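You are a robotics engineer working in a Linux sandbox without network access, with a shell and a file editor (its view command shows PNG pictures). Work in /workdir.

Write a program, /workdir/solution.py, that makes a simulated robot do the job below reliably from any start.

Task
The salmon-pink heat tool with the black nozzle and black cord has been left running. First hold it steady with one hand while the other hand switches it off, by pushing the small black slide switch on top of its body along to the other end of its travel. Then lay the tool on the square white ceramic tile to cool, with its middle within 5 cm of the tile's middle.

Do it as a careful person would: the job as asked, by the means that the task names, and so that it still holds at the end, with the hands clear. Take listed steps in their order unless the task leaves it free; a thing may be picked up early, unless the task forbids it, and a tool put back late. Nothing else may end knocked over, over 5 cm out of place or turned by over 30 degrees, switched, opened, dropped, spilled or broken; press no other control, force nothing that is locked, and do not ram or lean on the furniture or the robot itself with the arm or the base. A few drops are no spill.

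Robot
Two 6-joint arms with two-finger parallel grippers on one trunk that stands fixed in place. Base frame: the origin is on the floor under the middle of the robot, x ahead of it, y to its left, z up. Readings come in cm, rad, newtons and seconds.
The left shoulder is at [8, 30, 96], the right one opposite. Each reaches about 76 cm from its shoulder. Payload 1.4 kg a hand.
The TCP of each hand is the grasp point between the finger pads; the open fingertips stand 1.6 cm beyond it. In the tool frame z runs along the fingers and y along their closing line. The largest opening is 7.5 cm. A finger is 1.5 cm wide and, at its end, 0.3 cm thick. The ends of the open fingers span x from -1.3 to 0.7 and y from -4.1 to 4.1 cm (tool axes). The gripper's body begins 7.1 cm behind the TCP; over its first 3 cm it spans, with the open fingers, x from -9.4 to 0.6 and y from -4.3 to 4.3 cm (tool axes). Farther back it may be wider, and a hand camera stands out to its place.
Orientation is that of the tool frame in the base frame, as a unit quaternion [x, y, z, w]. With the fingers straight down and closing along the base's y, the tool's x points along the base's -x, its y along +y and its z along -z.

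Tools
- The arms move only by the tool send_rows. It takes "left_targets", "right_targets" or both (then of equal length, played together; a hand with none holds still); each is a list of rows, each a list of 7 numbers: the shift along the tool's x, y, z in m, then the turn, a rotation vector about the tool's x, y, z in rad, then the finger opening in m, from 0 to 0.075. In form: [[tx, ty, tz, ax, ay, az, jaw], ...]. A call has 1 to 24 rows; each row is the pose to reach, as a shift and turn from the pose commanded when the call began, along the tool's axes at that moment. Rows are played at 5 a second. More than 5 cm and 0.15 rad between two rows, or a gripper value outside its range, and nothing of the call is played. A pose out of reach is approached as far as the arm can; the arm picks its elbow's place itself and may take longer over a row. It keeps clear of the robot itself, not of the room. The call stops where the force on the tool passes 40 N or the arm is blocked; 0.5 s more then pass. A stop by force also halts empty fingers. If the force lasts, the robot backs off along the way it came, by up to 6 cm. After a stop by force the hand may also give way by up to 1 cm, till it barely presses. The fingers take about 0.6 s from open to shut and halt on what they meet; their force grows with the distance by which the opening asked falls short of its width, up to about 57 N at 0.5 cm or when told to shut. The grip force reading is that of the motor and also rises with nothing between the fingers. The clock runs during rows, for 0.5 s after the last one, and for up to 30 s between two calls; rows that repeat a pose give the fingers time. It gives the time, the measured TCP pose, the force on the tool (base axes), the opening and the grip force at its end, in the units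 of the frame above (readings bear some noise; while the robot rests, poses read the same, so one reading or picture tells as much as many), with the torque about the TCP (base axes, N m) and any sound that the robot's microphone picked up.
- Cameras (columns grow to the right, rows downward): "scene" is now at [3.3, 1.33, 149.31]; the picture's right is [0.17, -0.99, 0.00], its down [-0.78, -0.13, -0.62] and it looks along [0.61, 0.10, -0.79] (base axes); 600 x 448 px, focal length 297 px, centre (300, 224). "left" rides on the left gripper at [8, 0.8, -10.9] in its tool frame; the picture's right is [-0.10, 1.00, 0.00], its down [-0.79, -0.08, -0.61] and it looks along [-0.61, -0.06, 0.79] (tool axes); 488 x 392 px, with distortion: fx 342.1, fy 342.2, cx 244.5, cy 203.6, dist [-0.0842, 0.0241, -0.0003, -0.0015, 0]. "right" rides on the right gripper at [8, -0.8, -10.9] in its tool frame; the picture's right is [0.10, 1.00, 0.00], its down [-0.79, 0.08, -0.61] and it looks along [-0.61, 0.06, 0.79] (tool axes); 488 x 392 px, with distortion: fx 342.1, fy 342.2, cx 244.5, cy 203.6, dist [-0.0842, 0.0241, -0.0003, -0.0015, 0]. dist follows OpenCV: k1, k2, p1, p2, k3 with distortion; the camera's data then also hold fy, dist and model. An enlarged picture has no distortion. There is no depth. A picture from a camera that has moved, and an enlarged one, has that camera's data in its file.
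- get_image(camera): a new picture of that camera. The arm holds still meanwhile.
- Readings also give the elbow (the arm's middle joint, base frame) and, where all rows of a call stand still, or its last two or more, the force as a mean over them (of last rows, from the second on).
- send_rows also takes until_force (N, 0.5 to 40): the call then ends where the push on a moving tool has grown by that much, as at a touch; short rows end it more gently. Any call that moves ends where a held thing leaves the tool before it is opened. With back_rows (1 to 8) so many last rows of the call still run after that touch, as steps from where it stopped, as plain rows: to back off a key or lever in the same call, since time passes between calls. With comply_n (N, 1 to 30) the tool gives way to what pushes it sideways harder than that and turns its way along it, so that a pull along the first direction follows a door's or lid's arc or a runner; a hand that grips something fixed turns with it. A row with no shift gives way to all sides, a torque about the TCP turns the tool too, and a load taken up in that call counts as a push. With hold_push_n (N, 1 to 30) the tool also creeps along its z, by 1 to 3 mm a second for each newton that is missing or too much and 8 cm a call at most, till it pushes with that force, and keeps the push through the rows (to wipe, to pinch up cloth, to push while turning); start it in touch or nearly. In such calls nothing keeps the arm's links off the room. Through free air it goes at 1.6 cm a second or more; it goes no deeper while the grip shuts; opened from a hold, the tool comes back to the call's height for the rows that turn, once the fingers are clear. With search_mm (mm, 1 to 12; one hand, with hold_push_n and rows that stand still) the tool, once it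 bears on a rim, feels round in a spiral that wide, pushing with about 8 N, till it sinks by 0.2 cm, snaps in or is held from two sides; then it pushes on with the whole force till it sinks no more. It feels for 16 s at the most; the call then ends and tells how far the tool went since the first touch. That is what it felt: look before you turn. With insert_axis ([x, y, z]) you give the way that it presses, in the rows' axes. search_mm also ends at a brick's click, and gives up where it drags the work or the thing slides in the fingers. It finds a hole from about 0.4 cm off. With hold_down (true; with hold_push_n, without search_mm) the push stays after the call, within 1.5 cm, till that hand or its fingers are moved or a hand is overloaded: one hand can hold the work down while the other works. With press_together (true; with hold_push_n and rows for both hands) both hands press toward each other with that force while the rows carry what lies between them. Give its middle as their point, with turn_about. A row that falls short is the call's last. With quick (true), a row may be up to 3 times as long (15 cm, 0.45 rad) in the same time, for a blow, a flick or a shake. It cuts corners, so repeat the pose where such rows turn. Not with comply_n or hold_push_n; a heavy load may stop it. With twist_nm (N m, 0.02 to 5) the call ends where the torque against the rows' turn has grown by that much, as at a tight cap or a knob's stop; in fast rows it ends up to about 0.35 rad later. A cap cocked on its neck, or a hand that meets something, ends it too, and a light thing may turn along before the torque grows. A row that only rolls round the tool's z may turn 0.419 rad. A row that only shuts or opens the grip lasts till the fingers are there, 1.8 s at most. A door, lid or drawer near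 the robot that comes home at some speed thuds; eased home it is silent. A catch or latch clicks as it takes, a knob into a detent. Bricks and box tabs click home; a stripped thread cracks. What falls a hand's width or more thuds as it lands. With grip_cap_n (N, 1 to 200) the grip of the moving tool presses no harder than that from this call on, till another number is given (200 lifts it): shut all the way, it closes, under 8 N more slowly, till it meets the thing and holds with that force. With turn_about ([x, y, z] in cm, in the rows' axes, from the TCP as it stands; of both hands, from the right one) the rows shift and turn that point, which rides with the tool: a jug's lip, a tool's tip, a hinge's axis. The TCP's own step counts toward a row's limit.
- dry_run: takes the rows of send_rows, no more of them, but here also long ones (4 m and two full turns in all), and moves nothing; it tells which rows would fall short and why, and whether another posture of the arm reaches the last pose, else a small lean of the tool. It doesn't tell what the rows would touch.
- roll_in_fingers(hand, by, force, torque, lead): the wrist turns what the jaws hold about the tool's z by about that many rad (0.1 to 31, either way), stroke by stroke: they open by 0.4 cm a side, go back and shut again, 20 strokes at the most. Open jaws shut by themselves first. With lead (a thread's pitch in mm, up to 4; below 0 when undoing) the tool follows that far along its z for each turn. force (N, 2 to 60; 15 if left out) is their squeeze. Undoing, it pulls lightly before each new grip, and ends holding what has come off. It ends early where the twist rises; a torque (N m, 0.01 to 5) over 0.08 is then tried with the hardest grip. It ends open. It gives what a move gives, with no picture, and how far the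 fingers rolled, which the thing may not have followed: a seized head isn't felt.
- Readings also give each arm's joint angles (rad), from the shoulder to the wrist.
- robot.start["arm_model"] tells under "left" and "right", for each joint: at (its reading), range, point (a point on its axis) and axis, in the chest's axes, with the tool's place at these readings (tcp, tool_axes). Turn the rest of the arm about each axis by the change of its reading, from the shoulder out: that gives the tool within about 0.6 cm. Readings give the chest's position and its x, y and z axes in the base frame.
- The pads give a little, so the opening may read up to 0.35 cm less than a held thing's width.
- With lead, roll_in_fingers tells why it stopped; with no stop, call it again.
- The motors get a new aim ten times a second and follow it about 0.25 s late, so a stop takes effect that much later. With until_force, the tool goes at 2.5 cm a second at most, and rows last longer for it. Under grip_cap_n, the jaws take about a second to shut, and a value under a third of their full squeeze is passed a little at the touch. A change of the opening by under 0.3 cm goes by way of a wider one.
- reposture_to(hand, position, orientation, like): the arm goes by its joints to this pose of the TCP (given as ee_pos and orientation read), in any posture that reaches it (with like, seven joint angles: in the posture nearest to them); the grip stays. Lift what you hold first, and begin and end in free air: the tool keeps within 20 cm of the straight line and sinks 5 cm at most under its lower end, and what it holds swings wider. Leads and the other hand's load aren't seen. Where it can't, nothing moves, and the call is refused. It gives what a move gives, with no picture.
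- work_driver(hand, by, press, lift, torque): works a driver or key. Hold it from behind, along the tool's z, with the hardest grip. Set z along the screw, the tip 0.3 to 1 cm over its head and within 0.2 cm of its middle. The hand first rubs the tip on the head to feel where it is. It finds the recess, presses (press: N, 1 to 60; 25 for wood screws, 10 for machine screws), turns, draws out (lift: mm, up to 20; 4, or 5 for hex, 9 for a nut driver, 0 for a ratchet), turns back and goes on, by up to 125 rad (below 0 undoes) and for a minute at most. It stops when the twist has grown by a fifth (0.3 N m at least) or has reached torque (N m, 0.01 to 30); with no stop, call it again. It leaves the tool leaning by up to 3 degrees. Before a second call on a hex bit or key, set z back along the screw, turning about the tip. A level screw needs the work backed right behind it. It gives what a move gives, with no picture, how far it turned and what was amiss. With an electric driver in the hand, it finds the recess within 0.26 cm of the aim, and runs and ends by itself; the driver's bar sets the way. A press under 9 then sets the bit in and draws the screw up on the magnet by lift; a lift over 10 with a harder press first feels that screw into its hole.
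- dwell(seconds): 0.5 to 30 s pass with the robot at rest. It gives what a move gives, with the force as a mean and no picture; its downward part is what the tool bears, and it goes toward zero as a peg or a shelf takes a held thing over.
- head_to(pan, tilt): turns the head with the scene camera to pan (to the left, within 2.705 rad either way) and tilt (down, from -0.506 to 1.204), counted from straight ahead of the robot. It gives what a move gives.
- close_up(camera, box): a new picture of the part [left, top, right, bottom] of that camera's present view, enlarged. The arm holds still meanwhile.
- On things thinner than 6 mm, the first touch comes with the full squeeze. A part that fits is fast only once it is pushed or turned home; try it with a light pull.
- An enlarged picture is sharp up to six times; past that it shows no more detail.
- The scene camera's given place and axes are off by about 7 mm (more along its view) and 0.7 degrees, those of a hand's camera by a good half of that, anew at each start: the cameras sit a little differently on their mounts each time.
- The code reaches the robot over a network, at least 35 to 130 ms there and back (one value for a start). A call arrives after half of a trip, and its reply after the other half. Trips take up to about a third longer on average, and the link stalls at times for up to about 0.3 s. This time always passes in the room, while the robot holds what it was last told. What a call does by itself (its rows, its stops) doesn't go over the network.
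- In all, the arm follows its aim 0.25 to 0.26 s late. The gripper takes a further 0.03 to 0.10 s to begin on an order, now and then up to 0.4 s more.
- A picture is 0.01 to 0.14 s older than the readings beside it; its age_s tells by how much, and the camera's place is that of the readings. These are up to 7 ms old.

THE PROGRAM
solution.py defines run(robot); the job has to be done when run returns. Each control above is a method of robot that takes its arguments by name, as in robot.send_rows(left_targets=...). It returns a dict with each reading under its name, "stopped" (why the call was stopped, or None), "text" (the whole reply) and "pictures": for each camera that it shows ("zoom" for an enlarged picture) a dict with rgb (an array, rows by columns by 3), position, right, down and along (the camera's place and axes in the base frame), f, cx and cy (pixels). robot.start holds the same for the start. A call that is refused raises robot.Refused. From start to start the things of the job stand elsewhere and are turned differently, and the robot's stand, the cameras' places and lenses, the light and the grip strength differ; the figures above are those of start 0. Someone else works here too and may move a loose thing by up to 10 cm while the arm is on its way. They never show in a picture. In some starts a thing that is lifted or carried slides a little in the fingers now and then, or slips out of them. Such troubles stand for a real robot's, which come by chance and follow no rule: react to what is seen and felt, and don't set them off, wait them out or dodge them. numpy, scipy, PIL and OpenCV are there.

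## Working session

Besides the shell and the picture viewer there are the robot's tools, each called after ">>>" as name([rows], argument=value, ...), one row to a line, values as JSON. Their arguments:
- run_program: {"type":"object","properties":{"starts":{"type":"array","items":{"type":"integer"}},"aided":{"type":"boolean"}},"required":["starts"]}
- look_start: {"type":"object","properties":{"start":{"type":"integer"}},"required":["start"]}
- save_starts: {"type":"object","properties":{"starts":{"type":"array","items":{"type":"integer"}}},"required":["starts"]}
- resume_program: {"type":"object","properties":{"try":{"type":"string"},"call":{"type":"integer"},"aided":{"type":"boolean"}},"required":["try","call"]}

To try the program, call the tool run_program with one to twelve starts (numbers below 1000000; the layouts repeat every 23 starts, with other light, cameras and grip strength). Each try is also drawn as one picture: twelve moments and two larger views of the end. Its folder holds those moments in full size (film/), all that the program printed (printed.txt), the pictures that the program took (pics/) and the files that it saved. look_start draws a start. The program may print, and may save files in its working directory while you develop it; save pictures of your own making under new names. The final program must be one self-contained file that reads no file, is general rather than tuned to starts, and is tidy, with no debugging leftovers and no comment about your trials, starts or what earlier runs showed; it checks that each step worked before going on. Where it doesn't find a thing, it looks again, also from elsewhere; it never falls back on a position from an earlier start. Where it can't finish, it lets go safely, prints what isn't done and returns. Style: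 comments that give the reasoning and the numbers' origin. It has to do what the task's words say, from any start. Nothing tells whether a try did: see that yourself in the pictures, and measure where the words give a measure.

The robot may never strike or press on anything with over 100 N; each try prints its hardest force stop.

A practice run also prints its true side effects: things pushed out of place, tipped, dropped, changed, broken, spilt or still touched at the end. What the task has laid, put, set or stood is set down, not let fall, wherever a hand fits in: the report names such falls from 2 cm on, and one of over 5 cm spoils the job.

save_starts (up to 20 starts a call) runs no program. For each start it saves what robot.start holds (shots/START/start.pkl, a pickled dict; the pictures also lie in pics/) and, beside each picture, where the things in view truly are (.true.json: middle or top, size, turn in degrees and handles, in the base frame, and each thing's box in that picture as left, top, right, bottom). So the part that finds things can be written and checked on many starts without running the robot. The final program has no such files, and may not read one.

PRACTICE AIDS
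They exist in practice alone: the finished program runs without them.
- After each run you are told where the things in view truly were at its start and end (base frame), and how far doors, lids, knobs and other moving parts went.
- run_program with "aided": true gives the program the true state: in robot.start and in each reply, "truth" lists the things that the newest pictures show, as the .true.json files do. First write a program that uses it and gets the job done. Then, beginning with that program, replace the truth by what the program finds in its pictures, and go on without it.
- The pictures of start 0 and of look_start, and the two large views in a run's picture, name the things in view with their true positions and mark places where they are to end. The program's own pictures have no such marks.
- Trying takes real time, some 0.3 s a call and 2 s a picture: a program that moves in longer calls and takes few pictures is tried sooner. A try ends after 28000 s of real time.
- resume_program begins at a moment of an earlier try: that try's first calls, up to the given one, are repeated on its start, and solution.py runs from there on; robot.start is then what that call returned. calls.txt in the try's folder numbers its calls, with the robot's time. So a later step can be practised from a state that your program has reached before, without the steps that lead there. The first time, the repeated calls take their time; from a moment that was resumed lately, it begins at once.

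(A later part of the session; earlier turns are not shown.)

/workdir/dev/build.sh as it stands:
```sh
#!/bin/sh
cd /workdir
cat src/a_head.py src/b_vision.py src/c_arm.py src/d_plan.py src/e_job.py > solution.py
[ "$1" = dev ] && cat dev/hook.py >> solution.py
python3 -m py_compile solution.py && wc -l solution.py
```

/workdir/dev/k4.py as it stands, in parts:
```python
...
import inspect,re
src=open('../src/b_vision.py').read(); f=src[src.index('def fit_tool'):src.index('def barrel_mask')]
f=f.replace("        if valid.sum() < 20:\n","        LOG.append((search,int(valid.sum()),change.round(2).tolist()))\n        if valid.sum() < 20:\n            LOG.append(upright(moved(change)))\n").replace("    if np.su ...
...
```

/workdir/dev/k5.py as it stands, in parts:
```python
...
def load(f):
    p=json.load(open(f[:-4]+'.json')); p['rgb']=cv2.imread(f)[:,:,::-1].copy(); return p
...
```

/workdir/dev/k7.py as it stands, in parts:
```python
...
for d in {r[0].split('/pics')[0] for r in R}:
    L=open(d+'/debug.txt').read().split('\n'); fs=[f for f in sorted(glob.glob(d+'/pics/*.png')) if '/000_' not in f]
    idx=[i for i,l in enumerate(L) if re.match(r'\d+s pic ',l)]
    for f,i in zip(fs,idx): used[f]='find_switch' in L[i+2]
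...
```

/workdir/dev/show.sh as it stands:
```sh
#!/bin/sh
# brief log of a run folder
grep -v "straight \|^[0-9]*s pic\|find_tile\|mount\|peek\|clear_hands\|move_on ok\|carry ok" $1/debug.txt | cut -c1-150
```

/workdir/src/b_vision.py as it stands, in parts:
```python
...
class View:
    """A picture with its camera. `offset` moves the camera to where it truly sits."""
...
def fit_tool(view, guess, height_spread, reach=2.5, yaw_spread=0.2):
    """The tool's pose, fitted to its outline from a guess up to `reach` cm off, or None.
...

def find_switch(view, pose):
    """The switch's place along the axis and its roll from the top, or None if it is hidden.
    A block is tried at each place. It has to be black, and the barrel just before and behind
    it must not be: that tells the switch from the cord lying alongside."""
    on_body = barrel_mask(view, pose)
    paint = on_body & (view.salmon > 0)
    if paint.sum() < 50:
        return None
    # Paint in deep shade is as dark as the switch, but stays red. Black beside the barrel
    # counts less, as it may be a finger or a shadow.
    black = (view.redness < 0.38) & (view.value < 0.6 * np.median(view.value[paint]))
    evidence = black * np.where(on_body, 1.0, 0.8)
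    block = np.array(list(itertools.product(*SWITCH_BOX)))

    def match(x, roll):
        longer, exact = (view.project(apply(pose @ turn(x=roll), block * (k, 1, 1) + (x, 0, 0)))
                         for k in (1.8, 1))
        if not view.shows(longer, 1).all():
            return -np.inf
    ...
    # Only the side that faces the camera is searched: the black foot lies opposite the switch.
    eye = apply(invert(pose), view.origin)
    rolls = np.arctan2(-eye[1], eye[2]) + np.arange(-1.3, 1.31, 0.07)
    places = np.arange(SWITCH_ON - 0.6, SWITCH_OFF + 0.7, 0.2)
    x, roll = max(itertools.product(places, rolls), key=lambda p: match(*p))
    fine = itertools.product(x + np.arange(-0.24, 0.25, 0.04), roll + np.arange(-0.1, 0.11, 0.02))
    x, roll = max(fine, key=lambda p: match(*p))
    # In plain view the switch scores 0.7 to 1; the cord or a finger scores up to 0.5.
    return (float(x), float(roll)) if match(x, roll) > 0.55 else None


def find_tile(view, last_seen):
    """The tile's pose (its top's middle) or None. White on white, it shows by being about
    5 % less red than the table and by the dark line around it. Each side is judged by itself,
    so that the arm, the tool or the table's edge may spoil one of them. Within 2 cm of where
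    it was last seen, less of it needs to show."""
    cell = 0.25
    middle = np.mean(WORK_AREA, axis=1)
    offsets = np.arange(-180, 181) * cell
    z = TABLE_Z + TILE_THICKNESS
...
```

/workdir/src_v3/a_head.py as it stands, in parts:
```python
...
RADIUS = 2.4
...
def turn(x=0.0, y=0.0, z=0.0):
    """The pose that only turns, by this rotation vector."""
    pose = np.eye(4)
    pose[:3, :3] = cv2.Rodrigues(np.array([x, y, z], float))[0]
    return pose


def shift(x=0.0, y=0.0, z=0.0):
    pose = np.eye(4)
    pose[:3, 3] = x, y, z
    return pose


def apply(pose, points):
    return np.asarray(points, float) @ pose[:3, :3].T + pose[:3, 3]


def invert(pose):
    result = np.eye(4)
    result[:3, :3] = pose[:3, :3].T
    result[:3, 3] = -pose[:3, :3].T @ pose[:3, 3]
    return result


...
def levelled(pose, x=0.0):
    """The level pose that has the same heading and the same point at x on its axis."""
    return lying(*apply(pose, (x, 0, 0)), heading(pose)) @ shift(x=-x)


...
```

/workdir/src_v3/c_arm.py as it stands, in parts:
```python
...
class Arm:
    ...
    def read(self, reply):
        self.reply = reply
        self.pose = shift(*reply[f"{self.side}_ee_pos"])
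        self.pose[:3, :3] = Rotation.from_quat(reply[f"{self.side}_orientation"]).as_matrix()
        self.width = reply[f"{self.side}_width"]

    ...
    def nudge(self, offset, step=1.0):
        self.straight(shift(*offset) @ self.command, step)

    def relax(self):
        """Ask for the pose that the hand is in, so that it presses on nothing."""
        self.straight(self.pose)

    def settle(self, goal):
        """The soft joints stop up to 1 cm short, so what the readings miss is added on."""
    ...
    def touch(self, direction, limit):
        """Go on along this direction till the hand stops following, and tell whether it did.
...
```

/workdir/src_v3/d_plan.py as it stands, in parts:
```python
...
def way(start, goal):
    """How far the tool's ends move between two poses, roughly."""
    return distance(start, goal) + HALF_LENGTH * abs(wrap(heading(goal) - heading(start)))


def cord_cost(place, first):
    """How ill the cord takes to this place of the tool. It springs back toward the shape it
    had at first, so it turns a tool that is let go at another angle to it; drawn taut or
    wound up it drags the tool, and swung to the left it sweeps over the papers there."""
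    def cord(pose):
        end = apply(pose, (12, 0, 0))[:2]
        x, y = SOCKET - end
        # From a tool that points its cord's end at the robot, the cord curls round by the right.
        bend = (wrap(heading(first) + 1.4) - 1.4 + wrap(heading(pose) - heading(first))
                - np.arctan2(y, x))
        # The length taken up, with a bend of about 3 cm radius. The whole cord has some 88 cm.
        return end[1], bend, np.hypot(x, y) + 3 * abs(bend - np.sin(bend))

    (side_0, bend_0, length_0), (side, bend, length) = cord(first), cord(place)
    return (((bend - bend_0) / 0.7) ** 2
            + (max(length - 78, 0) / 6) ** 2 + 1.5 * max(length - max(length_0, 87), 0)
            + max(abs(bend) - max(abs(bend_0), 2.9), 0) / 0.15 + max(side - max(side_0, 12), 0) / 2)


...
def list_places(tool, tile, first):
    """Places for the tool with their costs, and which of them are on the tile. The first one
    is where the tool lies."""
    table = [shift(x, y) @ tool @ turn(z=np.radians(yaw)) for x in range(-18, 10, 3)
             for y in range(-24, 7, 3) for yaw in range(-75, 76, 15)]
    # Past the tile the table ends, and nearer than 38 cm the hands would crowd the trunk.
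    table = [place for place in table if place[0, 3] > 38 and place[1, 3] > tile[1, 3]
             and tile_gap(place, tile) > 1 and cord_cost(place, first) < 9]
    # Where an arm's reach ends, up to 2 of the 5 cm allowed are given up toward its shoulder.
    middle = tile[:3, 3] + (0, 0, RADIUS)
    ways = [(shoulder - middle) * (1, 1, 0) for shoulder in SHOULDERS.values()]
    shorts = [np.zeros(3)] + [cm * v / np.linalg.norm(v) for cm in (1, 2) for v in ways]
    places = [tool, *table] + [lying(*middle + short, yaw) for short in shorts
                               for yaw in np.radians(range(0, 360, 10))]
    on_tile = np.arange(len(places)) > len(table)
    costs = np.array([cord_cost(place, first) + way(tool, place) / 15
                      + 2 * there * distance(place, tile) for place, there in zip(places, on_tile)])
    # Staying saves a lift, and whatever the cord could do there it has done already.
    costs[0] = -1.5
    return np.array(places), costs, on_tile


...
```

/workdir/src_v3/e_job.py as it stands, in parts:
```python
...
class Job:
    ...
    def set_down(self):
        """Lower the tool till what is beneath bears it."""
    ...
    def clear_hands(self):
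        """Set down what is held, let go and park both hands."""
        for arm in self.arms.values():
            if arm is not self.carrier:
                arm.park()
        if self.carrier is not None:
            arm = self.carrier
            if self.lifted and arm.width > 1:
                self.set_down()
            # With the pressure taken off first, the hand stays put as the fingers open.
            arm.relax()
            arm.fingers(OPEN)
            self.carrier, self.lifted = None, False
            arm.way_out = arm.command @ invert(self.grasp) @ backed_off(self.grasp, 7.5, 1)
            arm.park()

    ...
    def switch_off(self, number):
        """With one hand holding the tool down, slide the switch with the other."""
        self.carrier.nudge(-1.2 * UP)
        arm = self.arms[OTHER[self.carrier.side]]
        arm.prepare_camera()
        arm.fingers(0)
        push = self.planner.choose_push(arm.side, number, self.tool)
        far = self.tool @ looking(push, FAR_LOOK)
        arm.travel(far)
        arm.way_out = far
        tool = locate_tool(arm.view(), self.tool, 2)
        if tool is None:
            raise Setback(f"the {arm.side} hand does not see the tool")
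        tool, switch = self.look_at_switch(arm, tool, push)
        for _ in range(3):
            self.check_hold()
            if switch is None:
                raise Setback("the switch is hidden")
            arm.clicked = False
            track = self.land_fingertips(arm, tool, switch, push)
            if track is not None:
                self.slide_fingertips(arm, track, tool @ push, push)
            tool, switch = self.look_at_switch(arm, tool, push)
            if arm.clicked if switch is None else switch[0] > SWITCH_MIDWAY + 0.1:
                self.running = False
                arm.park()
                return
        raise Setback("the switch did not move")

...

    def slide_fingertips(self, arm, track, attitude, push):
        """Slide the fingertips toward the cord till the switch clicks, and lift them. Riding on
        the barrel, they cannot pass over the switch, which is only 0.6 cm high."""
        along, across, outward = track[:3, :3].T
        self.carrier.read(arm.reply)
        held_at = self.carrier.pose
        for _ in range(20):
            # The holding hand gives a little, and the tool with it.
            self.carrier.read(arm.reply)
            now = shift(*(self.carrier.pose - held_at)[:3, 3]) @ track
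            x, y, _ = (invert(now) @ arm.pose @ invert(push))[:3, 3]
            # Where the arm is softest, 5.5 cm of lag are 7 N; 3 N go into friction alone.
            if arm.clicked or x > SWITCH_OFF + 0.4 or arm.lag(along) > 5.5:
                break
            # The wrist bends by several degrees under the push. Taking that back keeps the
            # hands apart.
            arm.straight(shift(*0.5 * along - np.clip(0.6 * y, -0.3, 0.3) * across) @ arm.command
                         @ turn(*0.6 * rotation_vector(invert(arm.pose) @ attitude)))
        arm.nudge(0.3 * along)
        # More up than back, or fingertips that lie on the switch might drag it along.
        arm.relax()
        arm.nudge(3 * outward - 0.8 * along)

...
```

View /workdir/dev/m.png

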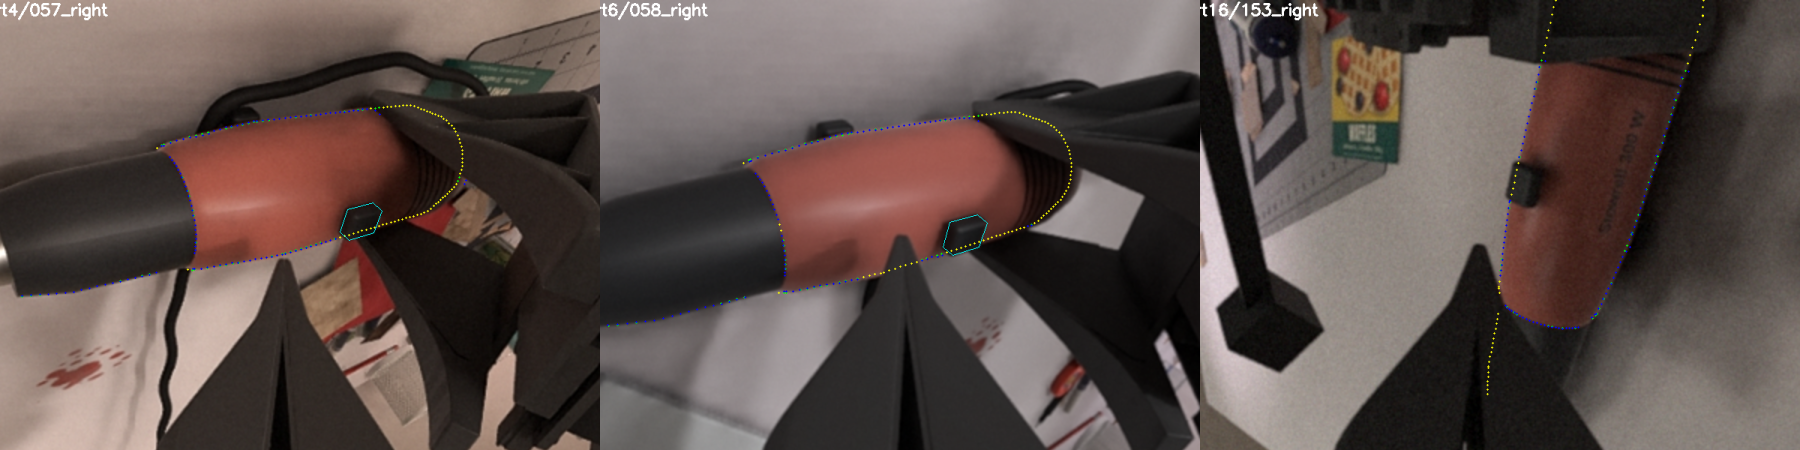

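```bash
cd /workdir/dev; cat > k9.py <<'E'
from k3 import *
import pickle,re
src=open('../src/b_vision.py').read(); F=src[src.index('def find_switch'):src.index('def find_tile')]
R=pickle.load(open('r_new.pkl','rb')); used={}
for d in {r[0].split('/pics')[0] for r in R}:
    L=open(d+'/debug.txt').read().split('\n'); fs=[f for f in sorted(glob.glob(d+'/pics/*.png')) if '/000_' not in f]
    idx=[i for i,l in enumerate(L) if re.match(r'\d+s pic ',l)]
    for f,i in zip(fs,idx): used[f]='find_switch' in L[i+2]
X=[(r,View(load(r[0]))) for r in R if used[r[0]] and r[3] is not None and r[4] is not None and ('zoom' not in r[0] or hash(r[0])%4==0)]
for a,b in((0.38,0.6),(0.38,0.75),(0.45,0.75),(0.42,0.85)):
    exec(F.replace('0.38',str(a)).replace('0.6 * np.median','%s * np.median'%b).replace('return (float(x), float(roll)) if match(x, roll) > 0.55 else None','return x,roll,match(x,roll)'),globals())
    E=np.array([find_switch(v,r[4]) for r,v in X])-[(1.9-r[3],0,0) for r,v in X]
    print(a,b,np.percentile(E,[0,5,50,95,100],axis=0).T.round(2).tolist(),[X[i][0][0][8:] for i in E[:,2].argsort()[:3]])
E
OMP_NUM_THREADS=1 python3 k9.py
```

```text
0.38 0.6 [[-0.18, -0.06, 0.08, 0.22, 0.3], [-0.19, -0.04, 0.03, 0.08, 0.18], [0.54, 0.76, 0.89, 0.93, 0.95]] ['013_start16/pics/153_right.png', '008_start14/pics/039_right.png', '008_start14/pics/050_right.png']
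0.38 0.75 [[-0.18, -0.06, 0.08, 0.22, 0.34], [-0.19, -0.05, 0.03, 0.08, 0.18], [0.68, 0.74, 0.87, 0.94, 0.96]] ['008_start14/pics/050_right.png', '008_start14/pics/039_right.png', '015_start14/pics/114_right.png']
0.45 0.75 [[-0.22, -0.06, 0.06, 0.24, 0.3], [-0.2, -0.08, 0.03, 0.09, 0.17], [0.67, 0.72, 0.87, 0.94, 0.96]] ['008_start14/pics/050_right.png', '008_start14/pics/039_right.png', '015_start14/pics/114_right.png']
0.42 0.85 [[-0.26, -0.12, 0.08, 0.25, 0.34], [-0.19, -0.07, 0.03, 0.08, 0.18], [0.67, 0.67, 0.86, 0.94, 0.95]] ['011_start4/pics/178_left.png', '011_start4/pics/160_left.png', '011_start4/pics/143_left.png']
```

```bash
cd /workdir; python3 - <<'E'
p='src/b_vision.py'; s=open(p).read()
s=s.replace("black = (view.redness < 0.38) & (view.value < 0.6 * np.median(view.value[paint]))","black = (view.redness < 0.4) & (view.value < 0.72 * np.median(view.value[paint]))")
open(p,'w').write(s)

p='src/e_job.py'; s=open(p).read()
s=s.replace('''            if self.lifted and arm.width > 1:
                self.set_down()
''','''            # Fingers that are closer than the nozzle's width have lost the tool. Lowered, they
            # would come down on it.
            if self.lifted and arm.width > 2.5:
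                self.set_down()
''')
old=s[s.index("        for _ in range(3):\n            arm.settle(aim)"):s.index("    def slide_fingertips")]
new='''        for tries_left in (2, 1, 0):
            arm.settle(aim)
            arm.nudge(-1.5 * outward, step=0.5)
            touched = arm.touch(-outward, 4.5)
            view = arm.view()
            seen = fit_tool(view, tool, 2, reach=1.5)
            track = track if seen is None else levelled(seen) @ turn(x=roll)
            # One picture is unsure about distance, by about 1 cm. But the fingertips lie on the
            # barrel now, good to 0.3 cm, so where the line of sight through them meets it.
            tip = (arm.pose @ invert(push))[:3, 3]
            ray = (tip - view.origin) / np.linalg.norm(tip - view.origin)
            errors = np.linspace(-2.5, 2.5, 101)
            sight = apply(invert(track), tip + errors[:, None] * ray)
            landed = sight[np.hypot((np.hypot(*sight[:, 1:].T) - RADIUS) / 0.3, errors).argmin()]
            miss = (spot - landed) * (1, 1, 0)
            # With 0.4 cm to one side, half of the switch's face is still met. The last landing
            # is used wherever it may meet the switch at all.
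            if touched and abs(miss[1]) < (0.4 if tries_left else 1.0) and miss[0] > -0.9:
                return shift(*tip - apply(track, landed)) @ track
            arm.relax()
            arm.nudge(3 * outward)
            aim = shift(*track[:3, :3] @ np.clip(miss, -1.2, 1.2)) @ aim
        return None

'''
s=s.replace(old,new)
open(p,'w').write(s)

p='src/d_plan.py'; s=open(p).read()
s=s.replace('''def cord_cost(place, first):
    """How ill the cord takes to this place of the tool. It springs back toward the shape it
    had at first, so it turns a tool that is let go at another angle to it; drawn taut or
    wound up it drags the tool, and swung to the left it sweeps over the papers there."""
''','''def cord_cost(place, first, for_good=False):
    """How ill the cord takes to this place of the tool. It springs back toward the shape it
    had at first, so it turns a tool that is let go at another angle to it; drawn taut or
    wound up it drags the tool, and swung to the left it sweeps over the papers there. Bent back
    by more than 2.3 rad it runs along the hot nozzle, which must not be left so for good."""
''')
s=s.replace('''            + max(abs(bend) - max(abs(bend_0), 2.9), 0) / 0.15 + max(side - max(side_0, 12), 0) / 2)''',
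'''            + max(abs(bend) - (2.3 if for_good else max(abs(bend_0), 2.9)), 0) / 0.12
            + max(side - max(side_0, 12), 0) / 2)''')
s=s.replace("costs = np.array([cord_cost(place, first) + way(tool, place) / 15","costs = np.array([cord_cost(place, first, there) + way(tool, place) / 15")
open(p,'w').write(s)
E
cd dev; (OMP_NUM_THREADS=1 python3 tp.py 0 1 2 3 4 5 6 7 8 9 10 11 > /tmp/a.txt &  OMP_NUM_THREADS=1 python3 tp.py 12 13 14 15 16 17 18 19 20 21 22 > /tmp/b.txt; wait); cat /tmp/a.txt /tmp/b.txt
```

```text
389 759 87 7.194355726242065
0 (64,15,82) tile(62,-9,38) | l[C x6 l35 r-20] s2.3 W(58,12,82) <b-45 l40 s-90> gap2.5/3.0/6.7 s0.0 c0.2 ->(62,-9,120) s0.0 cord0.1 off0 6.6
1 (54,18,35) tile(69,-4,93) | l[N x6 l10 r-20] s0.0 W(48,12,35) <b45 l40 s-90> gap2.5/3.2/5.2 s0.0 c0.1 ->stay s0.0 cord0.0 | r[N x-2 l50 r-10] s0.0 ->(69,-4,40) s0.4 cord0.2 off0 8.6
2 (55,9,0) tile(54,-9,72) | l[N x6 l30 r-20] s0.0 Wstay <b45 l50 s-105> gap1.9/1.9/5.5 s-0.0 c0.4 ->(53,-8,30) s2.1 cord0.2 off2 3.7
3 (56,14,-1) tile(64,-12,-32) | l[N x6 l30 r-20] s0.0 Wstay <b45 l50 s-105> gap1.9/1.9/5.5 s-0.0 c0.4 ->(50,8,-1) s0.0 cord0.0 | r[N x-2 l35 r0] s0.0 ->(64,-12,20) s0.0 cord0.0 off0 6.5
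4 (52,17,-160) tile(45,-7,-16) | r[C x6 l45 r-10] s0.0 Wstay <b75 l40 s60> gap2.5/2.6/7.1 s0.3 c0.7 ->(45,-7,-90) s0.0 cord1.8 off0 1.9
5 (58,20,-1) tile(49,-7,172) | l[N x6 l30 r-20] s0.0 W(54,20,-1) <b45 l50 s-105> gap1.9/1.9/5.5 s-0.0 c0.4 ->(49,-7,20) s0.0 cord0.0 off0 5.6
6 (66,14,122) tile(68,-9,-147) | l[C x6 l50 r10] s0.0 Wstay <b-90 l60 s-105> gap2.5/3.7/7.3 s1.3 c1.1 ->(68,-9,160) s0.8 cord0.1 off0 4.3
7 (60,16,49) tile(59,-10,111) | l[N x6 l15 r-20] s0.0 W(48,10,49) <b45 l50 s-105> gap2.5/3.4/5.6 s0.0 c0.4 ->stay s0.0 cord0.0 | r[N x2 l35 r0] s0.0 ->(59,-10,50) s0.0 cord0.4 off0 5.0
8 (57,8,77) tile(52,-16,-123) | l[C x6 l35 r-20] s0.0 Wstay <b-30 l40 s-90> gap2.5/3.4/7.6 s0.0 c0.1 ->(52,-16,90) s0.0 cord0.0 off0 5.7
9 (60,17,31) tile(48,-11,-120) | l[N x6 l25 r-20] s0.0 W(54,11,31) <b45 l50 s-120> gap2.4/2.4/5.2 s0.0 c0.6 ->(48,-11,50) s0.8 cord0.0 off0 6.8
10 (45,1,-95) tile(59,-15,168) | r[C x6 l35 r-0] s0.0 Wstay <b30 l40 s90> gap2.5/3.5/7.6 s0.0 c0.1 ->(59,-15,-100) s0.0 cord0.2 off0 2.5
11 (62,10,131) tile(58,-13,-112) | l[C x6 l40 r20] s0.0 Wstay <b-90 l50 s-105> gap2.5/3.6/6.9 s0.0 c1.1 ->(58,-13,-170) s0.0 cord2.8 off0 3.7
389 759 87 7.268193006515503
12 (57,24,-18) tile(68,-3,-13) | l[N x6 l30 r-20] s1.4 W(57,18,-3) <b45 l50 s-105> gap1.9/1.9/5.5 s-0.0 c0.4 ->(51,12,-3) s0.0 cord0.0 | r[N x-2 l50 r0] s0.0 ->(68,-3,10) s0.0 cord0.0 off0 9.3
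13 (63,8,-178) tile(49,-15,176) | r[C x6 l45 r-10] s0.0 W(60,8,-163) <b90 l60 s105> gap2.5/3.8/6.9 s0.0 c1.1 ->(49,-15,-100) s0.0 cord2.6 off0 4.8
14 (46,15,166) tile(52,-9,166) | r[C x6 l50 r-20] s0.0 Wstay <b105 l40 s75> gap2.4/2.9/6.0 s0.0 c1.0 ->(52,-9,-110) s0.0 cord2.3 off0 2.5
15 (53,14,-173) tile(68,-8,-170) | r[C x6 l50 r-0] s0.0 Wstay <b90 l50 s75> gap2.5/2.9/6.2 s0.0 c1.6 ->(68,-8,-120) s0.0 cord0.4 off0 3.3
16 (56,25,-45) tile(67,4,149) | l[N x2 l20 r0] s0.0 ->(47,25,-45) s0.0 cord0.0 | l[N x6 l10 r-10] s0.0 W(47,22,-30) <b75 l50 s105> gap2.5/2.5/6.0 s0.0 c1.2 ->stay s0.0 cord0.1 | l[N x-2 l45 r10] s0.0 ->(67,4,-30) s0.4 cord0.0 off0 7.5
17 (54,12,83) tile(45,-17,-155) | l[C x6 l30 r-0] s0.0 Wstay <b-30 l40 s-90> gap2.5/2.6/6.6 s0.0 c0.1 ->(45,-17,100) s0.0 cord0.1 off0 6.3
18 (53,21,-178) tile(57,-13,-81) | r[C x6 l50 r-20] s0.0 Wstay <b105 l40 s75> gap2.4/2.9/6.0 s0.0 c1.0 ->(57,-13,-110) s0.0 cord0.7 off0 4.1
19 (61,16,-79) tile(57,-8,141) | l[N x2 l35 r10] s0.0 ->(52,16,-79) s0.0 cord0.0 | r[C x6 l35 r20] s0.0 Wstay <b30 l40 s90> gap2.5/3.4/7.7 s0.0 c0.1 ->(57,-8,-70) s0.0 cord0.1 off0 5.4
20 (55,15,58) tile(57,-15,92) | l[N x6 l-15 r-20] s0.6 W(52,15,58) <b0 l40 s-90> gap2.5/3.0/5.7 s0.0 c0.2 ->(56,-14,80) s3.1 cord0.0 off1 7.3
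21 (55,15,32) tile(52,-12,128) | l[N x6 l10 r-20] s0.0 W(49,12,32) <b45 l40 s-90> gap2.5/3.2/5.2 s0.0 c0.1 ->(52,-12,70) s2.2 cord0.2 off0 5.6
22 (64,14,141) tile(48,-10,169) | l[C x6 l45 r10] s0.0 W(62,14,141) <b-90 l60 s-105> gap2.5/3.8/6.8 s0.3 c1.1 ->(62,-0,171) s0.0 cord0.4 | r[C x2 l45 r-0] s0.0 ->(48,-10,-110) s0.0 cord4.9 off0 6.1
```

```bash
cd /workdir; dev/build.sh dev
```

```text
1364 solution.py
```

>>> run_program(starts=[29,34,37,45], aided=true)

```text
start 29: the program ran to its end; ended at 278 s after 207 calls; force stops 0; side effects: none; picture: runs/016_start29/film.png
truly, at the start (base frame, cm): craft heat tool middle [65.7, 14.0, 78.5], turned 122.0 degrees; drying tile top [67.6, -9.2, 76.7], turned -147.0 degrees; printed box card middle [59.3, 38.0, 76.2], turned -108.0 degrees; pale paper offcut middle [63.2, 33.8, 76.0], its own corners [[63.2, 35.7, 76.0], [62.3, 32.6, 76.0], [63.3, 32.2, 76.0], [63.9, 34.8, 76.0]], 100% lying open; kraft paper offcut middle [64.0, 34.0, 76.0], its own corners [[63.4, 35.8, 76.0], [62.9, 32.5, 76.0], [64.8, 32.1, 76.0], [65.1, 35.6, 76.0]], 100% lying open; white paper sliver middle [64.4, 36.1, 76.2], its own corners [[63.7, 36.5, 76.3], [63.4, 36.2, 76.3], [65.2, 35.5, 76.2], [65.3, 36.0, 76.2]], 100% lying open; kraft paper offcut middle [64.4, 37.5, 76.2], its own corners [[63.5, 38.3, 76.2], [63.7, 37.5, 76.2], [65.2, 36.1, 76.2], [65.2, 37.9, 76.2]], 100% lying open; dyed paper strip middle [68.9, 44.4, 76.5], its own corners [[65.6, 42.4, 76.7], [66.6, 40.9, 76.9], [72.3, 46.5, 76.2], [72.3, 46.5, 76.2]], 100% lying open; red painted card middle [72.7, 36.7, 77.0], turned -4.0 degrees; dyed paper sheet middle [74.4, 32.3, 77.0], its own corners [[68.9, 33.5, 76.5], [70.5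, 28.4, 76.5], [80.0, 31.2, 77.6], [78.2, 36.1, 77.5]], 100% lying open; ceramic drying tile middle [67.6, -9.2, 76.3], turned -147.0 degrees; red tape runner middle [81.9, 32.0, 76.6], turned -90.0 degrees; grey craft mat middle [70.0, 60.0, 76.1], turned -90.0 degrees
truly, at the end (base frame, cm): craft heat tool middle [66.3, -7.7, 79.2], turned -178.0 degrees; heat tool switch middle [64.5, -7.8, 81.9], slid to 0.0 (shut 0.0, open 0.9); drying tile top [67.6, -9.2, 76.7], turned -147.0 degrees; printed box card middle [59.3, 38.0, 76.2], turned -108.0 degrees; dyed paper strip middle [68.9, 44.4, 76.5], its own corners [[65.6, 42.4, 76.7], [66.6, 40.9, 76.9], [72.3, 46.5, 76.2], [72.3, 46.5, 76.2]], 100% lying open; dyed paper strip middle [70.9, 47.1, 76.3], its own corners [[65.6, 45.4, 76.2], [66.2, 44.2, 76.3], [76.1, 48.5, 76.4], [75.7, 50.1, 76.3]], 100% lying open
truly, parts that move: heat tool switch slides from 0 (shut) to 9 (open) mm: 9 at the start, -0 to 9 on the way, 0 at the end; inner tile bottom flap turns from 180 (shut) to 0 (open) degrees: 12.1 at the start, 12.1 to 12.1 on the way, 12.1 at the end
The left hand takes the tool.
Setback: the switch did not move.
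The left hand takes the tool.
The tool is switched off.
Done: the heat tool is off and lies on the tile.

start 34: the program ran to its end; ended at 112 s after 82 calls; force stops 0; side effects: none; picture: runs/016_start34/film.png
truly, at the start (base frame, cm): craft heat tool middle [62.0, 10.3, 78.5], turned 131.0 degrees; drying tile top [58.0, -12.9, 76.7], turned -112.0 degrees; printed box card middle [59.3, 33.0, 76.2], turned -108.0 degrees; pale paper offcut middle [63.2, 28.8, 76.0], its own corners [[63.2, 30.7, 76.0], [62.3, 27.6, 76.0], [63.3, 27.2, 76.0], [63.9, 29.8, 76.0]], 100% lying open; kraft paper offcut middle [64.0, 29.0, 76.0], its own corners [[63.4, 30.8, 76.0], [62.9, 27.5, 76.0], [64.8, 27.1, 76.0], [65.1, 30.6, 76.0]], 100% lying open; white paper sliver middle [64.4, 31.1, 76.2], its own corners [[63.7, 31.5, 76.3], [63.4, 31.2, 76.3], [65.2, 30.5, 76.2], [65.3, 31.0, 76.2]], 100% lying open; kraft paper offcut middle [64.4, 32.5, 76.2], its own corners [[63.5, 33.3, 76.2], [63.7, 32.5, 76.2], [65.2, 31.1, 76.2], [65.2, 32.9, 76.2]], 100% lying open; ceramic drying tile middle [58.0, -12.9, 76.3], turned -112.0 degrees; dyed paper strip middle [68.9, 39.4, 76.5], its own corners [[65.6, 37.4, 76.7], [66.6, 35.9, 76.9], [72.3, 41.5, 76.2], [72.3, 41.5, 76.2]], 100% lying open; red painted card middle [72.7, 31.7, 77.0], turned -4.0 degrees; dyed paper strip middle [70.9, 42.1, 76.3], its own corners [[65.6, 40.4, 76.2], [66.2, 39.2, 76.3], [76.1, 43.5, 76.4], [75.7, 45.1, 76.3]], 100% lying open; wide paper strip middle [71.8, 40.2, 76.2], its own corners [[63.6, 43.1, 76.2], [63.1, 40.0, 76.2], [80.3, 37.4, 76.2], [80.2, 40.4, 76.2]], 100% lying open; dyed paper sheet middle [74.4, 27.3, 77.0], its own corners [[68.9, 28.5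, 76.5], [70.5, 23.4, 76.5], [80.0, 26.2, 77.6], [78.2, 31.1, 77.5]], 100% lying open; dyed paper strip middle [72.3, 41.6, 76.3], its own corners [[74.0, 44.9, 76.2], [69.2, 39.3, 76.5], [70.4, 38.1, 76.5], [75.4, 44.0, 76.2]], 100% lying open; dyed paper strip middle [74.6, 42.0, 76.2], its own corners [[76.7, 46.1, 76.2], [71.1, 38.9, 76.2], [72.6, 37.8, 76.2], [78.0, 45.2, 76.2]], 100% lying open; grey craft mat middle [70.0, 55.0, 76.1], turned -90.0 degrees
truly, at the end (base frame, cm): craft heat tool middle [60.2, -11.9, 79.2], turned -173.0 degrees; heat tool switch middle [58.4, -12.2, 81.9], slid to 0.0 (shut 0.0, open 0.9); drying tile top [58.0, -12.9, 76.7], turned -113.0 degrees; printed box card middle [59.3, 33.0, 76.2], turned -108.0 degrees; ceramic drying tile middle [58.0, -12.9, 76.3], turned -113.0 degrees; kraft paper offcut middle [64.0, 29.0, 76.0], its own corners [[63.4, 30.8, 76.0], [62.9, 27.5, 76.0], [64.8, 27.1, 76.0], [65.1, 30.6, 76.0]], 100% lying open; dyed paper strip middle [68.9, 39.4, 76.5], its own corners [[65.6, 37.4, 76.7], [66.6, 35.9, 76.9], [72.3, 41.5, 76.2], [72.3, 41.5, 76.2]], 100% lying open; inner tile bottom flap middle [65.2, 60.9, 76.3], turned to 12.1 degrees (shut 180.0, open 0.0); dyed paper strip middle [70.9, 42.1, 76.3], its own corners [[65.6, 40.4, 76.2], [66.2, 39.2, 76.3], [76.1, 43.5, 76.4], [75.7, 45.1, 76.3]], 100% lying open
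truly, parts that move: inner tile bottom flap turns from 180 (shut) to 0 (open) degrees: 12.1 at the start, 12.1 to 12.1 on the way, 12.1 at the end; heat tool switch slides from 0 (shut) to 9 (open) mm: 9 at the start, -0 to 9 on the way, 0 at the end; inner tile right flap turns from 180 (shut) to 0 (open) degrees: 28.1 at the start, 28.1 to 28.1 on the way, 28.1 at the end
The left hand takes the tool.
The tool is switched off.
Done: the heat tool is off and lies on the tile.

start 37: the program ran to its end; ended at 204 s after 162 calls; force stops 0; side effects: none; picture: runs/016_start37/film.png
truly, at the start (base frame, cm): craft heat tool middle [46.2, 14.7, 78.4], turned 166.0 degrees; heat tool switch middle [45.4, 14.9, 81.2], slid to 0.9 (shut 0.0, open 0.9); drying tile top [52.0, -8.9, 76.7], turned 166.0 degrees; printed box card middle [54.3, 33.0, 76.2], turned -108.0 degrees; pale paper offcut middle [58.2, 28.8, 76.0], its own corners [[58.2, 30.7, 76.0], [57.3, 27.6, 76.0], [58.3, 27.2, 76.0], [58.9, 29.8, 76.0]], 100% lying open; kraft paper offcut middle [59.0, 29.0, 76.0], its own corners [[58.4, 30.8, 76.0], [57.9, 27.5, 76.0], [59.8, 27.1, 76.0], [60.1, 30.6, 76.0]], 100% lying open; white paper sliver middle [59.4, 31.1, 76.2], its own corners [[58.7, 31.5, 76.3], [58.4, 31.2, 76.3], [60.2, 30.5, 76.2], [60.3, 31.0, 76.2]], 100% lying open; kraft paper offcut middle [59.4, 32.5, 76.2], its own corners [[58.5, 33.3, 76.2], [58.7, 32.5, 76.2], [60.2, 31.1, 76.2], [60.2, 32.9, 76.2]], 100% lying open; ceramic drying tile middle [52.0, -8.9, 76.3], turned 166.0 degrees; dyed paper strip middle [63.9, 39.4, 76.5], its own corners [[60.6, 37.4, 76.7], [61.6, 35.9, 76.9], [67.3, 41.5, 76.2], [67.3, 41.5, 76.2]], 100% lying open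; red painted card middle [67.7, 31.7, 77.0], turned -4.0 degrees; wide paper strip middle [66.8, 40.2, 76.2], its own corners [[58.6, 43.1, 76.2], [58.1, 40.0, 76.2], [75.3, 37.4, 76.2], [75.2, 40.4, 76.2]], 100% lying open; dyed paper sheet middle [69.4, 27.3, 77.0], its own corners [[63.9, 28.5, 76.5], [65.5, 23.4, 76.5], [75.0, 26.2, 77.6], [73.2, 31.1, 77.5]], 100% lying open; dyed paper strip middle [69.6, 42.0, 76.2], its own corners [[71.7, 46.1, 76.2], [66.1, 38.9, 76.2], [67.6, 37.8, 76.2], [73.0, 45.2, 76.2]], 100% lying open; glue bottle middle [66.6, 48.5, 78.1], turned 143.0 degrees; grey craft mat middle [65.0, 55.0, 76.1], turned -90.0 degrees
truly, at the end (base frame, cm): craft heat tool middle [52.4, -8.5, 79.2], turned -112.0 degrees; heat tool switch middle [51.7, -10.2, 81.9], slid to -0.0 (shut 0.0, open 0.9); drying tile top [52.0, -8.9, 76.7], turned 166.0 degrees; printed box card middle [54.3, 33.0, 76.2], turned -108.0 degrees; kraft paper offcut middle [59.0, 29.0, 76.0], its own corners [[58.4, 30.8, 76.0], [57.9, 27.5, 76.0], [59.8, 27.1, 76.0], [60.1, 30.6, 76.0]], 100% lying open; dyed paper strip middle [63.9, 39.4, 76.5], its own corners [[60.6, 37.4, 76.7], [61.6, 35.9, 76.9], [67.3, 41.5, 76.2], [67.3, 41.5, 76.2]], 100% lying open; ceramic drying tile middle [52.0, -8.9, 76.3], turned 166.0 degrees; inner tile bottom flap middle [60.2, 60.9, 76.3], turned to 12.1 degrees (shut 180.0, open 0.0); dyed paper strip middle [65.9, 42.1, 76.3], its own corners [[60.6, 40.4, 76.2], [61.2, 39.2, 76.3], [71.1, 43.5, 76.4], [70.7, 45.1, 76.3]], 100% lying open; glue bottle middle [66.6, 48.5, 78.1], turned 143.0 degrees; wide paper strip middle [66.8, 40.2, 76.2], its own corners [[58.6, 43.1, 76.2], [58.1, 40.0, 76.2], [75.3, 37.4, 76.2],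 [75.2, 40.4, 76.2]], 100% lying open; grey craft mat middle [65.0, 55.0, 76.1], turned -90.0 degrees; dyed paper strip middle [67.3, 41.6, 76.3], its own corners [[69.0, 44.9, 76.2], [64.2, 39.3, 76.5], [65.4, 38.1, 76.5], [70.4, 44.0, 76.2]], 100% lying open; bread tile middle [63.8, 60.8, 76.2], turned -91.0 degrees; red painted card middle [67.7, 31.7, 77.0], turned -4.0 degrees; dyed paper strip middle [69.6, 42.0, 76.2], its own corners [[71.7, 46.1, 76.2], [66.1, 38.9, 76.2], [67.6, 37.8, 76.2], [73.0, 45.2, 76.2]], 100% lying open
truly, parts that move: heat tool switch slides from 0 (shut) to 9 (open) mm: 9 at the start, -0 to 9 on the way, -0 at the end; inner tile bottom flap turns from 180 (shut) to 0 (open) degrees: 12.1 at the start, 12.1 to 12.1 on the way, 12.1 at the end; inner tile right flap turns from 180 (shut) to 0 (open) degrees: 28.1 at the start, 28.1 to 28.1 on the way, 28.1 at the end
The right hand takes the tool.
The tool is switched off.
Setback: the fingers are 0.46 cm apart, not on the barrel.
The right hand takes the tool.
Setback: the fingers are 1.3 cm apart, not on the barrel.
The left hand takes the tool.
Done: the heat tool is off and lies on the tile.

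start 45: the program ran to its end; ended at 196 s after 155 calls; force stops 0; side effects: none; picture: runs/016_start45/film.png
truly, at the start (base frame, cm): craft heat tool middle [64.5, 14.5, 78.5], turned 141.0 degrees; drying tile top [48.2, -9.8, 76.7], turned 169.0 degrees; printed box card middle [59.3, 38.0, 76.2], turned -108.0 degrees; ceramic drying tile middle [48.2, -9.8, 76.3], turned 169.0 degrees; pale paper offcut middle [63.2, 33.8, 76.0], its own corners [[63.2, 35.7, 76.0], [62.3, 32.6, 76.0], [63.3, 32.2, 76.0], [63.9, 34.8, 76.0]], 100% lying open; kraft paper offcut middle [64.0, 34.0, 76.0], its own corners [[63.4, 35.8, 76.0], [62.9, 32.5, 76.0], [64.8, 32.1, 76.0], [65.1, 35.6, 76.0]], 100% lying open; white paper sliver middle [64.4, 36.1, 76.2], its own corners [[63.7, 36.5, 76.3], [63.4, 36.2, 76.3], [65.2, 35.5, 76.2], [65.3, 36.0, 76.2]], 100% lying open; kraft paper offcut middle [64.4, 37.5, 76.2], its own corners [[63.5, 38.3, 76.2], [63.7, 37.5, 76.2], [65.2, 36.1, 76.2], [65.2, 37.9, 76.2]], 100% lying open; red painted card middle [72.7, 36.7, 77.0], turned -4.0 degrees; dyed paper sheet middle [74.4, 32.3, 77.0], its own corners [[68.9, 33.5, 76.5], [70.5, 28.4, 76.5], [80.0, 31.2, 77.6], [78.2, 36.1, 77.5]], 100% lying open; red tape runner middle [81.9, 32.0, 76.6], turned -90.0 degrees; grey craft mat middle [70.0, 60.0, 76.1], turned -90.0 degrees
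truly, at the end (base frame, cm): craft heat tool middle [49.9, -9.5, 79.2], turned -97.0 degrees; heat tool switch middle [49.7, -11.3, 81.9], slid to 0.0 (shut 0.0, open 0.9); drying tile top [48.2, -9.8, 76.7], turned 169.0 degrees; printed box card middle [59.3, 38.0, 76.2], turned -108.0 degrees; ceramic drying tile middle [48.2, -9.8, 76.3], turned 169.0 degrees; kraft paper offcut middle [64.0, 34.0, 76.0], its own corners [[63.4, 35.8, 76.0], [62.9, 32.5, 76.0], [64.8, 32.1, 76.0], [65.1, 35.6, 76.0]], 100% lying open; dyed paper strip middle [68.9, 44.4, 76.5], its own corners [[65.6, 42.4, 76.7], [66.6, 40.9, 76.9], [72.3, 46.5, 76.2], [72.3, 46.5, 76.2]], 100% lying open
truly, parts that move: heat tool switch slides from 0 (shut) to 9 (open) mm: 9 at the start, -0 to 9 on the way, 0 at the end; inner tile bottom flap turns from 180 (shut) to 0 (open) degrees: 12.1 at the start, 12.1 to 12.1 on the way, 12.1 at the end
The left hand takes the tool.
The tool is switched off.
The right hand takes the tool.
Done: the heat tool is off and lies on the tile.
```

```bash
cd /workdir; dev/show.sh runs/016_start29; echo; dev/show.sh runs/016_start37
```

```text
13s locate_tool (65.0,15.4,77.8 y122 t-0) mm0.013
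13s find_switch (0.96, 2)
13s survey ok (64.5,15.3,78.4 y122 t0)
13s choose_grasp left[C x6 l50 r10]
24s locate_tool (66.1,13.3,78.6 y120 t-2) mm0.026
32s take ok (66.0,13.5,78.5 y120 t0)
32s choose_place ('(63.0,13.5,78.5 y135 t0)', True)
44s set_down ok (64.2,13.2,78.5 y135 t0)
50s choose_push <b-75 l60 s90>
60s locate_tool (64.7,14.3,79.5 y134 t-2) mm0.004
62s locate_tool (64.6,14.2,79.5 y135 t-2) mm0.004
62s find_switch (1.28, 9)
69s land_fingertips (64.5,14.5,79.3 y136 t0) tip[-0.74 -0.01  2.3 ]
74s 49 send_rows None ['heard: click']
80s locate_tool (64.9,13.9,79.6 y135 t-1) mm0.006
80s find_switch (1.16, -8)
86s land_fingertips (64.7,14.3,79.3 y136 t0) tip[-0.97 -0.18  2.31]
110s locate_tool (65.0,13.9,79.7 y135 t-1) mm0.010
110s find_switch (0.76, -15)
117s land_fingertips (64.7,14.4,79.3 y136 t0) tip[-1.51 -0.21  2.31]
141s locate_tool (65.0,13.9,79.6 y135 t-1) mm0.011
141s find_switch (0.72, -13)
141s switch_off SETBACK the switch did not move
168s locate_tool (63.9,14.8,77.9 y138 t2) mm0.015
168s find_switch (1.92, -2)
168s survey ok (63.5,14.7,78.4 y138 t0)
168s choose_grasp left[C x6 l45 r20]
177s locate_tool (65.0,12.7,78.6 y134 t-2) mm0.033
184s take ok (64.9,12.9,78.4 y134 t0)
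184s choose_place ('(64.9,9.9,78.4 y134 t0)', True)
195s set_down ok (65.7,9.6,78.2 y133 t0)
198s choose_push <b-90 l60 s-105>
205s locate_tool (65.8,10.8,79.1 y135 t0) mm0.009
207s locate_tool (65.7,10.8,79.1 y136 t1) mm0.005
207s find_switch (1.84, 0)
236s land_fingertips None
238s locate_tool (65.9,10.4,79.3 y135 t1) mm0.004
238s find_switch (1.8, -1)
248s switch_off ok (65.7,9.6,78.2 y133 t0)
248s choose_place ('(65.8,-7.5,79.1 y180 t0)', False)
263s set_down ok (66.6,-8.0,79.4 y180 t0)
277s locate_tool (66.0,-6.3,78.1 y-178 t1) mm0.018
277s find_switch (1.92, -1)
277s survey ok (65.1,-6.2,79.1 y-178 t0)

12s locate_tool (46.6,15.9,78.1 y167 t1) mm0.007
12s find_switch (1.08, 0)
12s survey ok (46.4,15.9,78.4 y167 t0)
12s choose_grasp right[C x6 l50 r-20]
22s locate_tool (46.9,14.3,78.6 y165 t1) mm0.023
28s take ok (47.0,14.2,78.7 y164 t0)
28s choose_place ('None', True)
32s choose_push <b105 l40 s75>
36s locate_tool (45.8,16.1,79.9 y165 t-3) mm0.015
38s locate_tool (46.9,14.6,78.2 y166 t-2) mm0.009
38s find_switch (0.88, -1)
46s land_fingertips (46.8,14.3,78.1 y165 t0) tip[-1.41 -0.28  2.36]
57s 46 send_rows None ['heard: click']
63s locate_tool (45.5,15.9,79.8 y166 t-3) mm0.016
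63s find_switch (1.4, 7)
87s land_fingertips (46.3,14.3,78.4 y165 t0) tip[ 0.43 -0.02  2.16]
107s locate_tool (46.6,15.3,78.3 y166 t-1) mm0.011
107s find_switch (1.88, -2)
114s switch_off ok (47.0,14.2,78.7 y164 t0)
114s choose_place ('(52.2,-9.0,79.1 y-110 t0)', False)
117s carry SETBACK the fingers are 0.46 cm apart, not on the barrel
117s move_on SETBACK the fingers are 0.46 cm apart, not on the barrel
130s locate_tool (48.2,14.2,78.1 y157 t2) mm0.005
130s find_switch (1.92, 2)
130s survey ok (48.0,14.1,78.4 y157 t0)
130s choose_grasp right[C x2 l35 r-20]
139s locate_tool (48.0,14.0,78.6 y154 t1) mm0.009
145s take ok (48.0,14.1,78.7 y154 t0)
145s choose_place ('(52.2,-9.0,79.1 y-110 t0)', False)
148s carry SETBACK the fingers are 1.3 cm apart, not on the barrel
148s move_on SETBACK the fingers are 1.3 cm apart, not on the barrel
160s locate_tool (49.8,15.6,78.0 y153 t1) mm0.009
160s find_switch (1.92, 2)
160s survey ok (49.6,15.5,78.4 y153 t0)
160s choose_grasp left[C x2 l-0 r20]
166s locate_tool (49.2,15.6,78.3 y153 t-2) mm0.009
172s take ok (49.0,15.3,78.2 y153 t0)
172s choose_place ('(51.9,-8.9,79.1 y-110 t0)', False)
190s set_down ok (52.3,-9.6,80.1 y-110 t0)
203s locate_tool (53.3,-8.6,78.1 y-112 t-1) mm0.011
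203s find_switch (1.92, -1)
203s survey ok (52.6,-8.5,79.1 y-112 t0)
```

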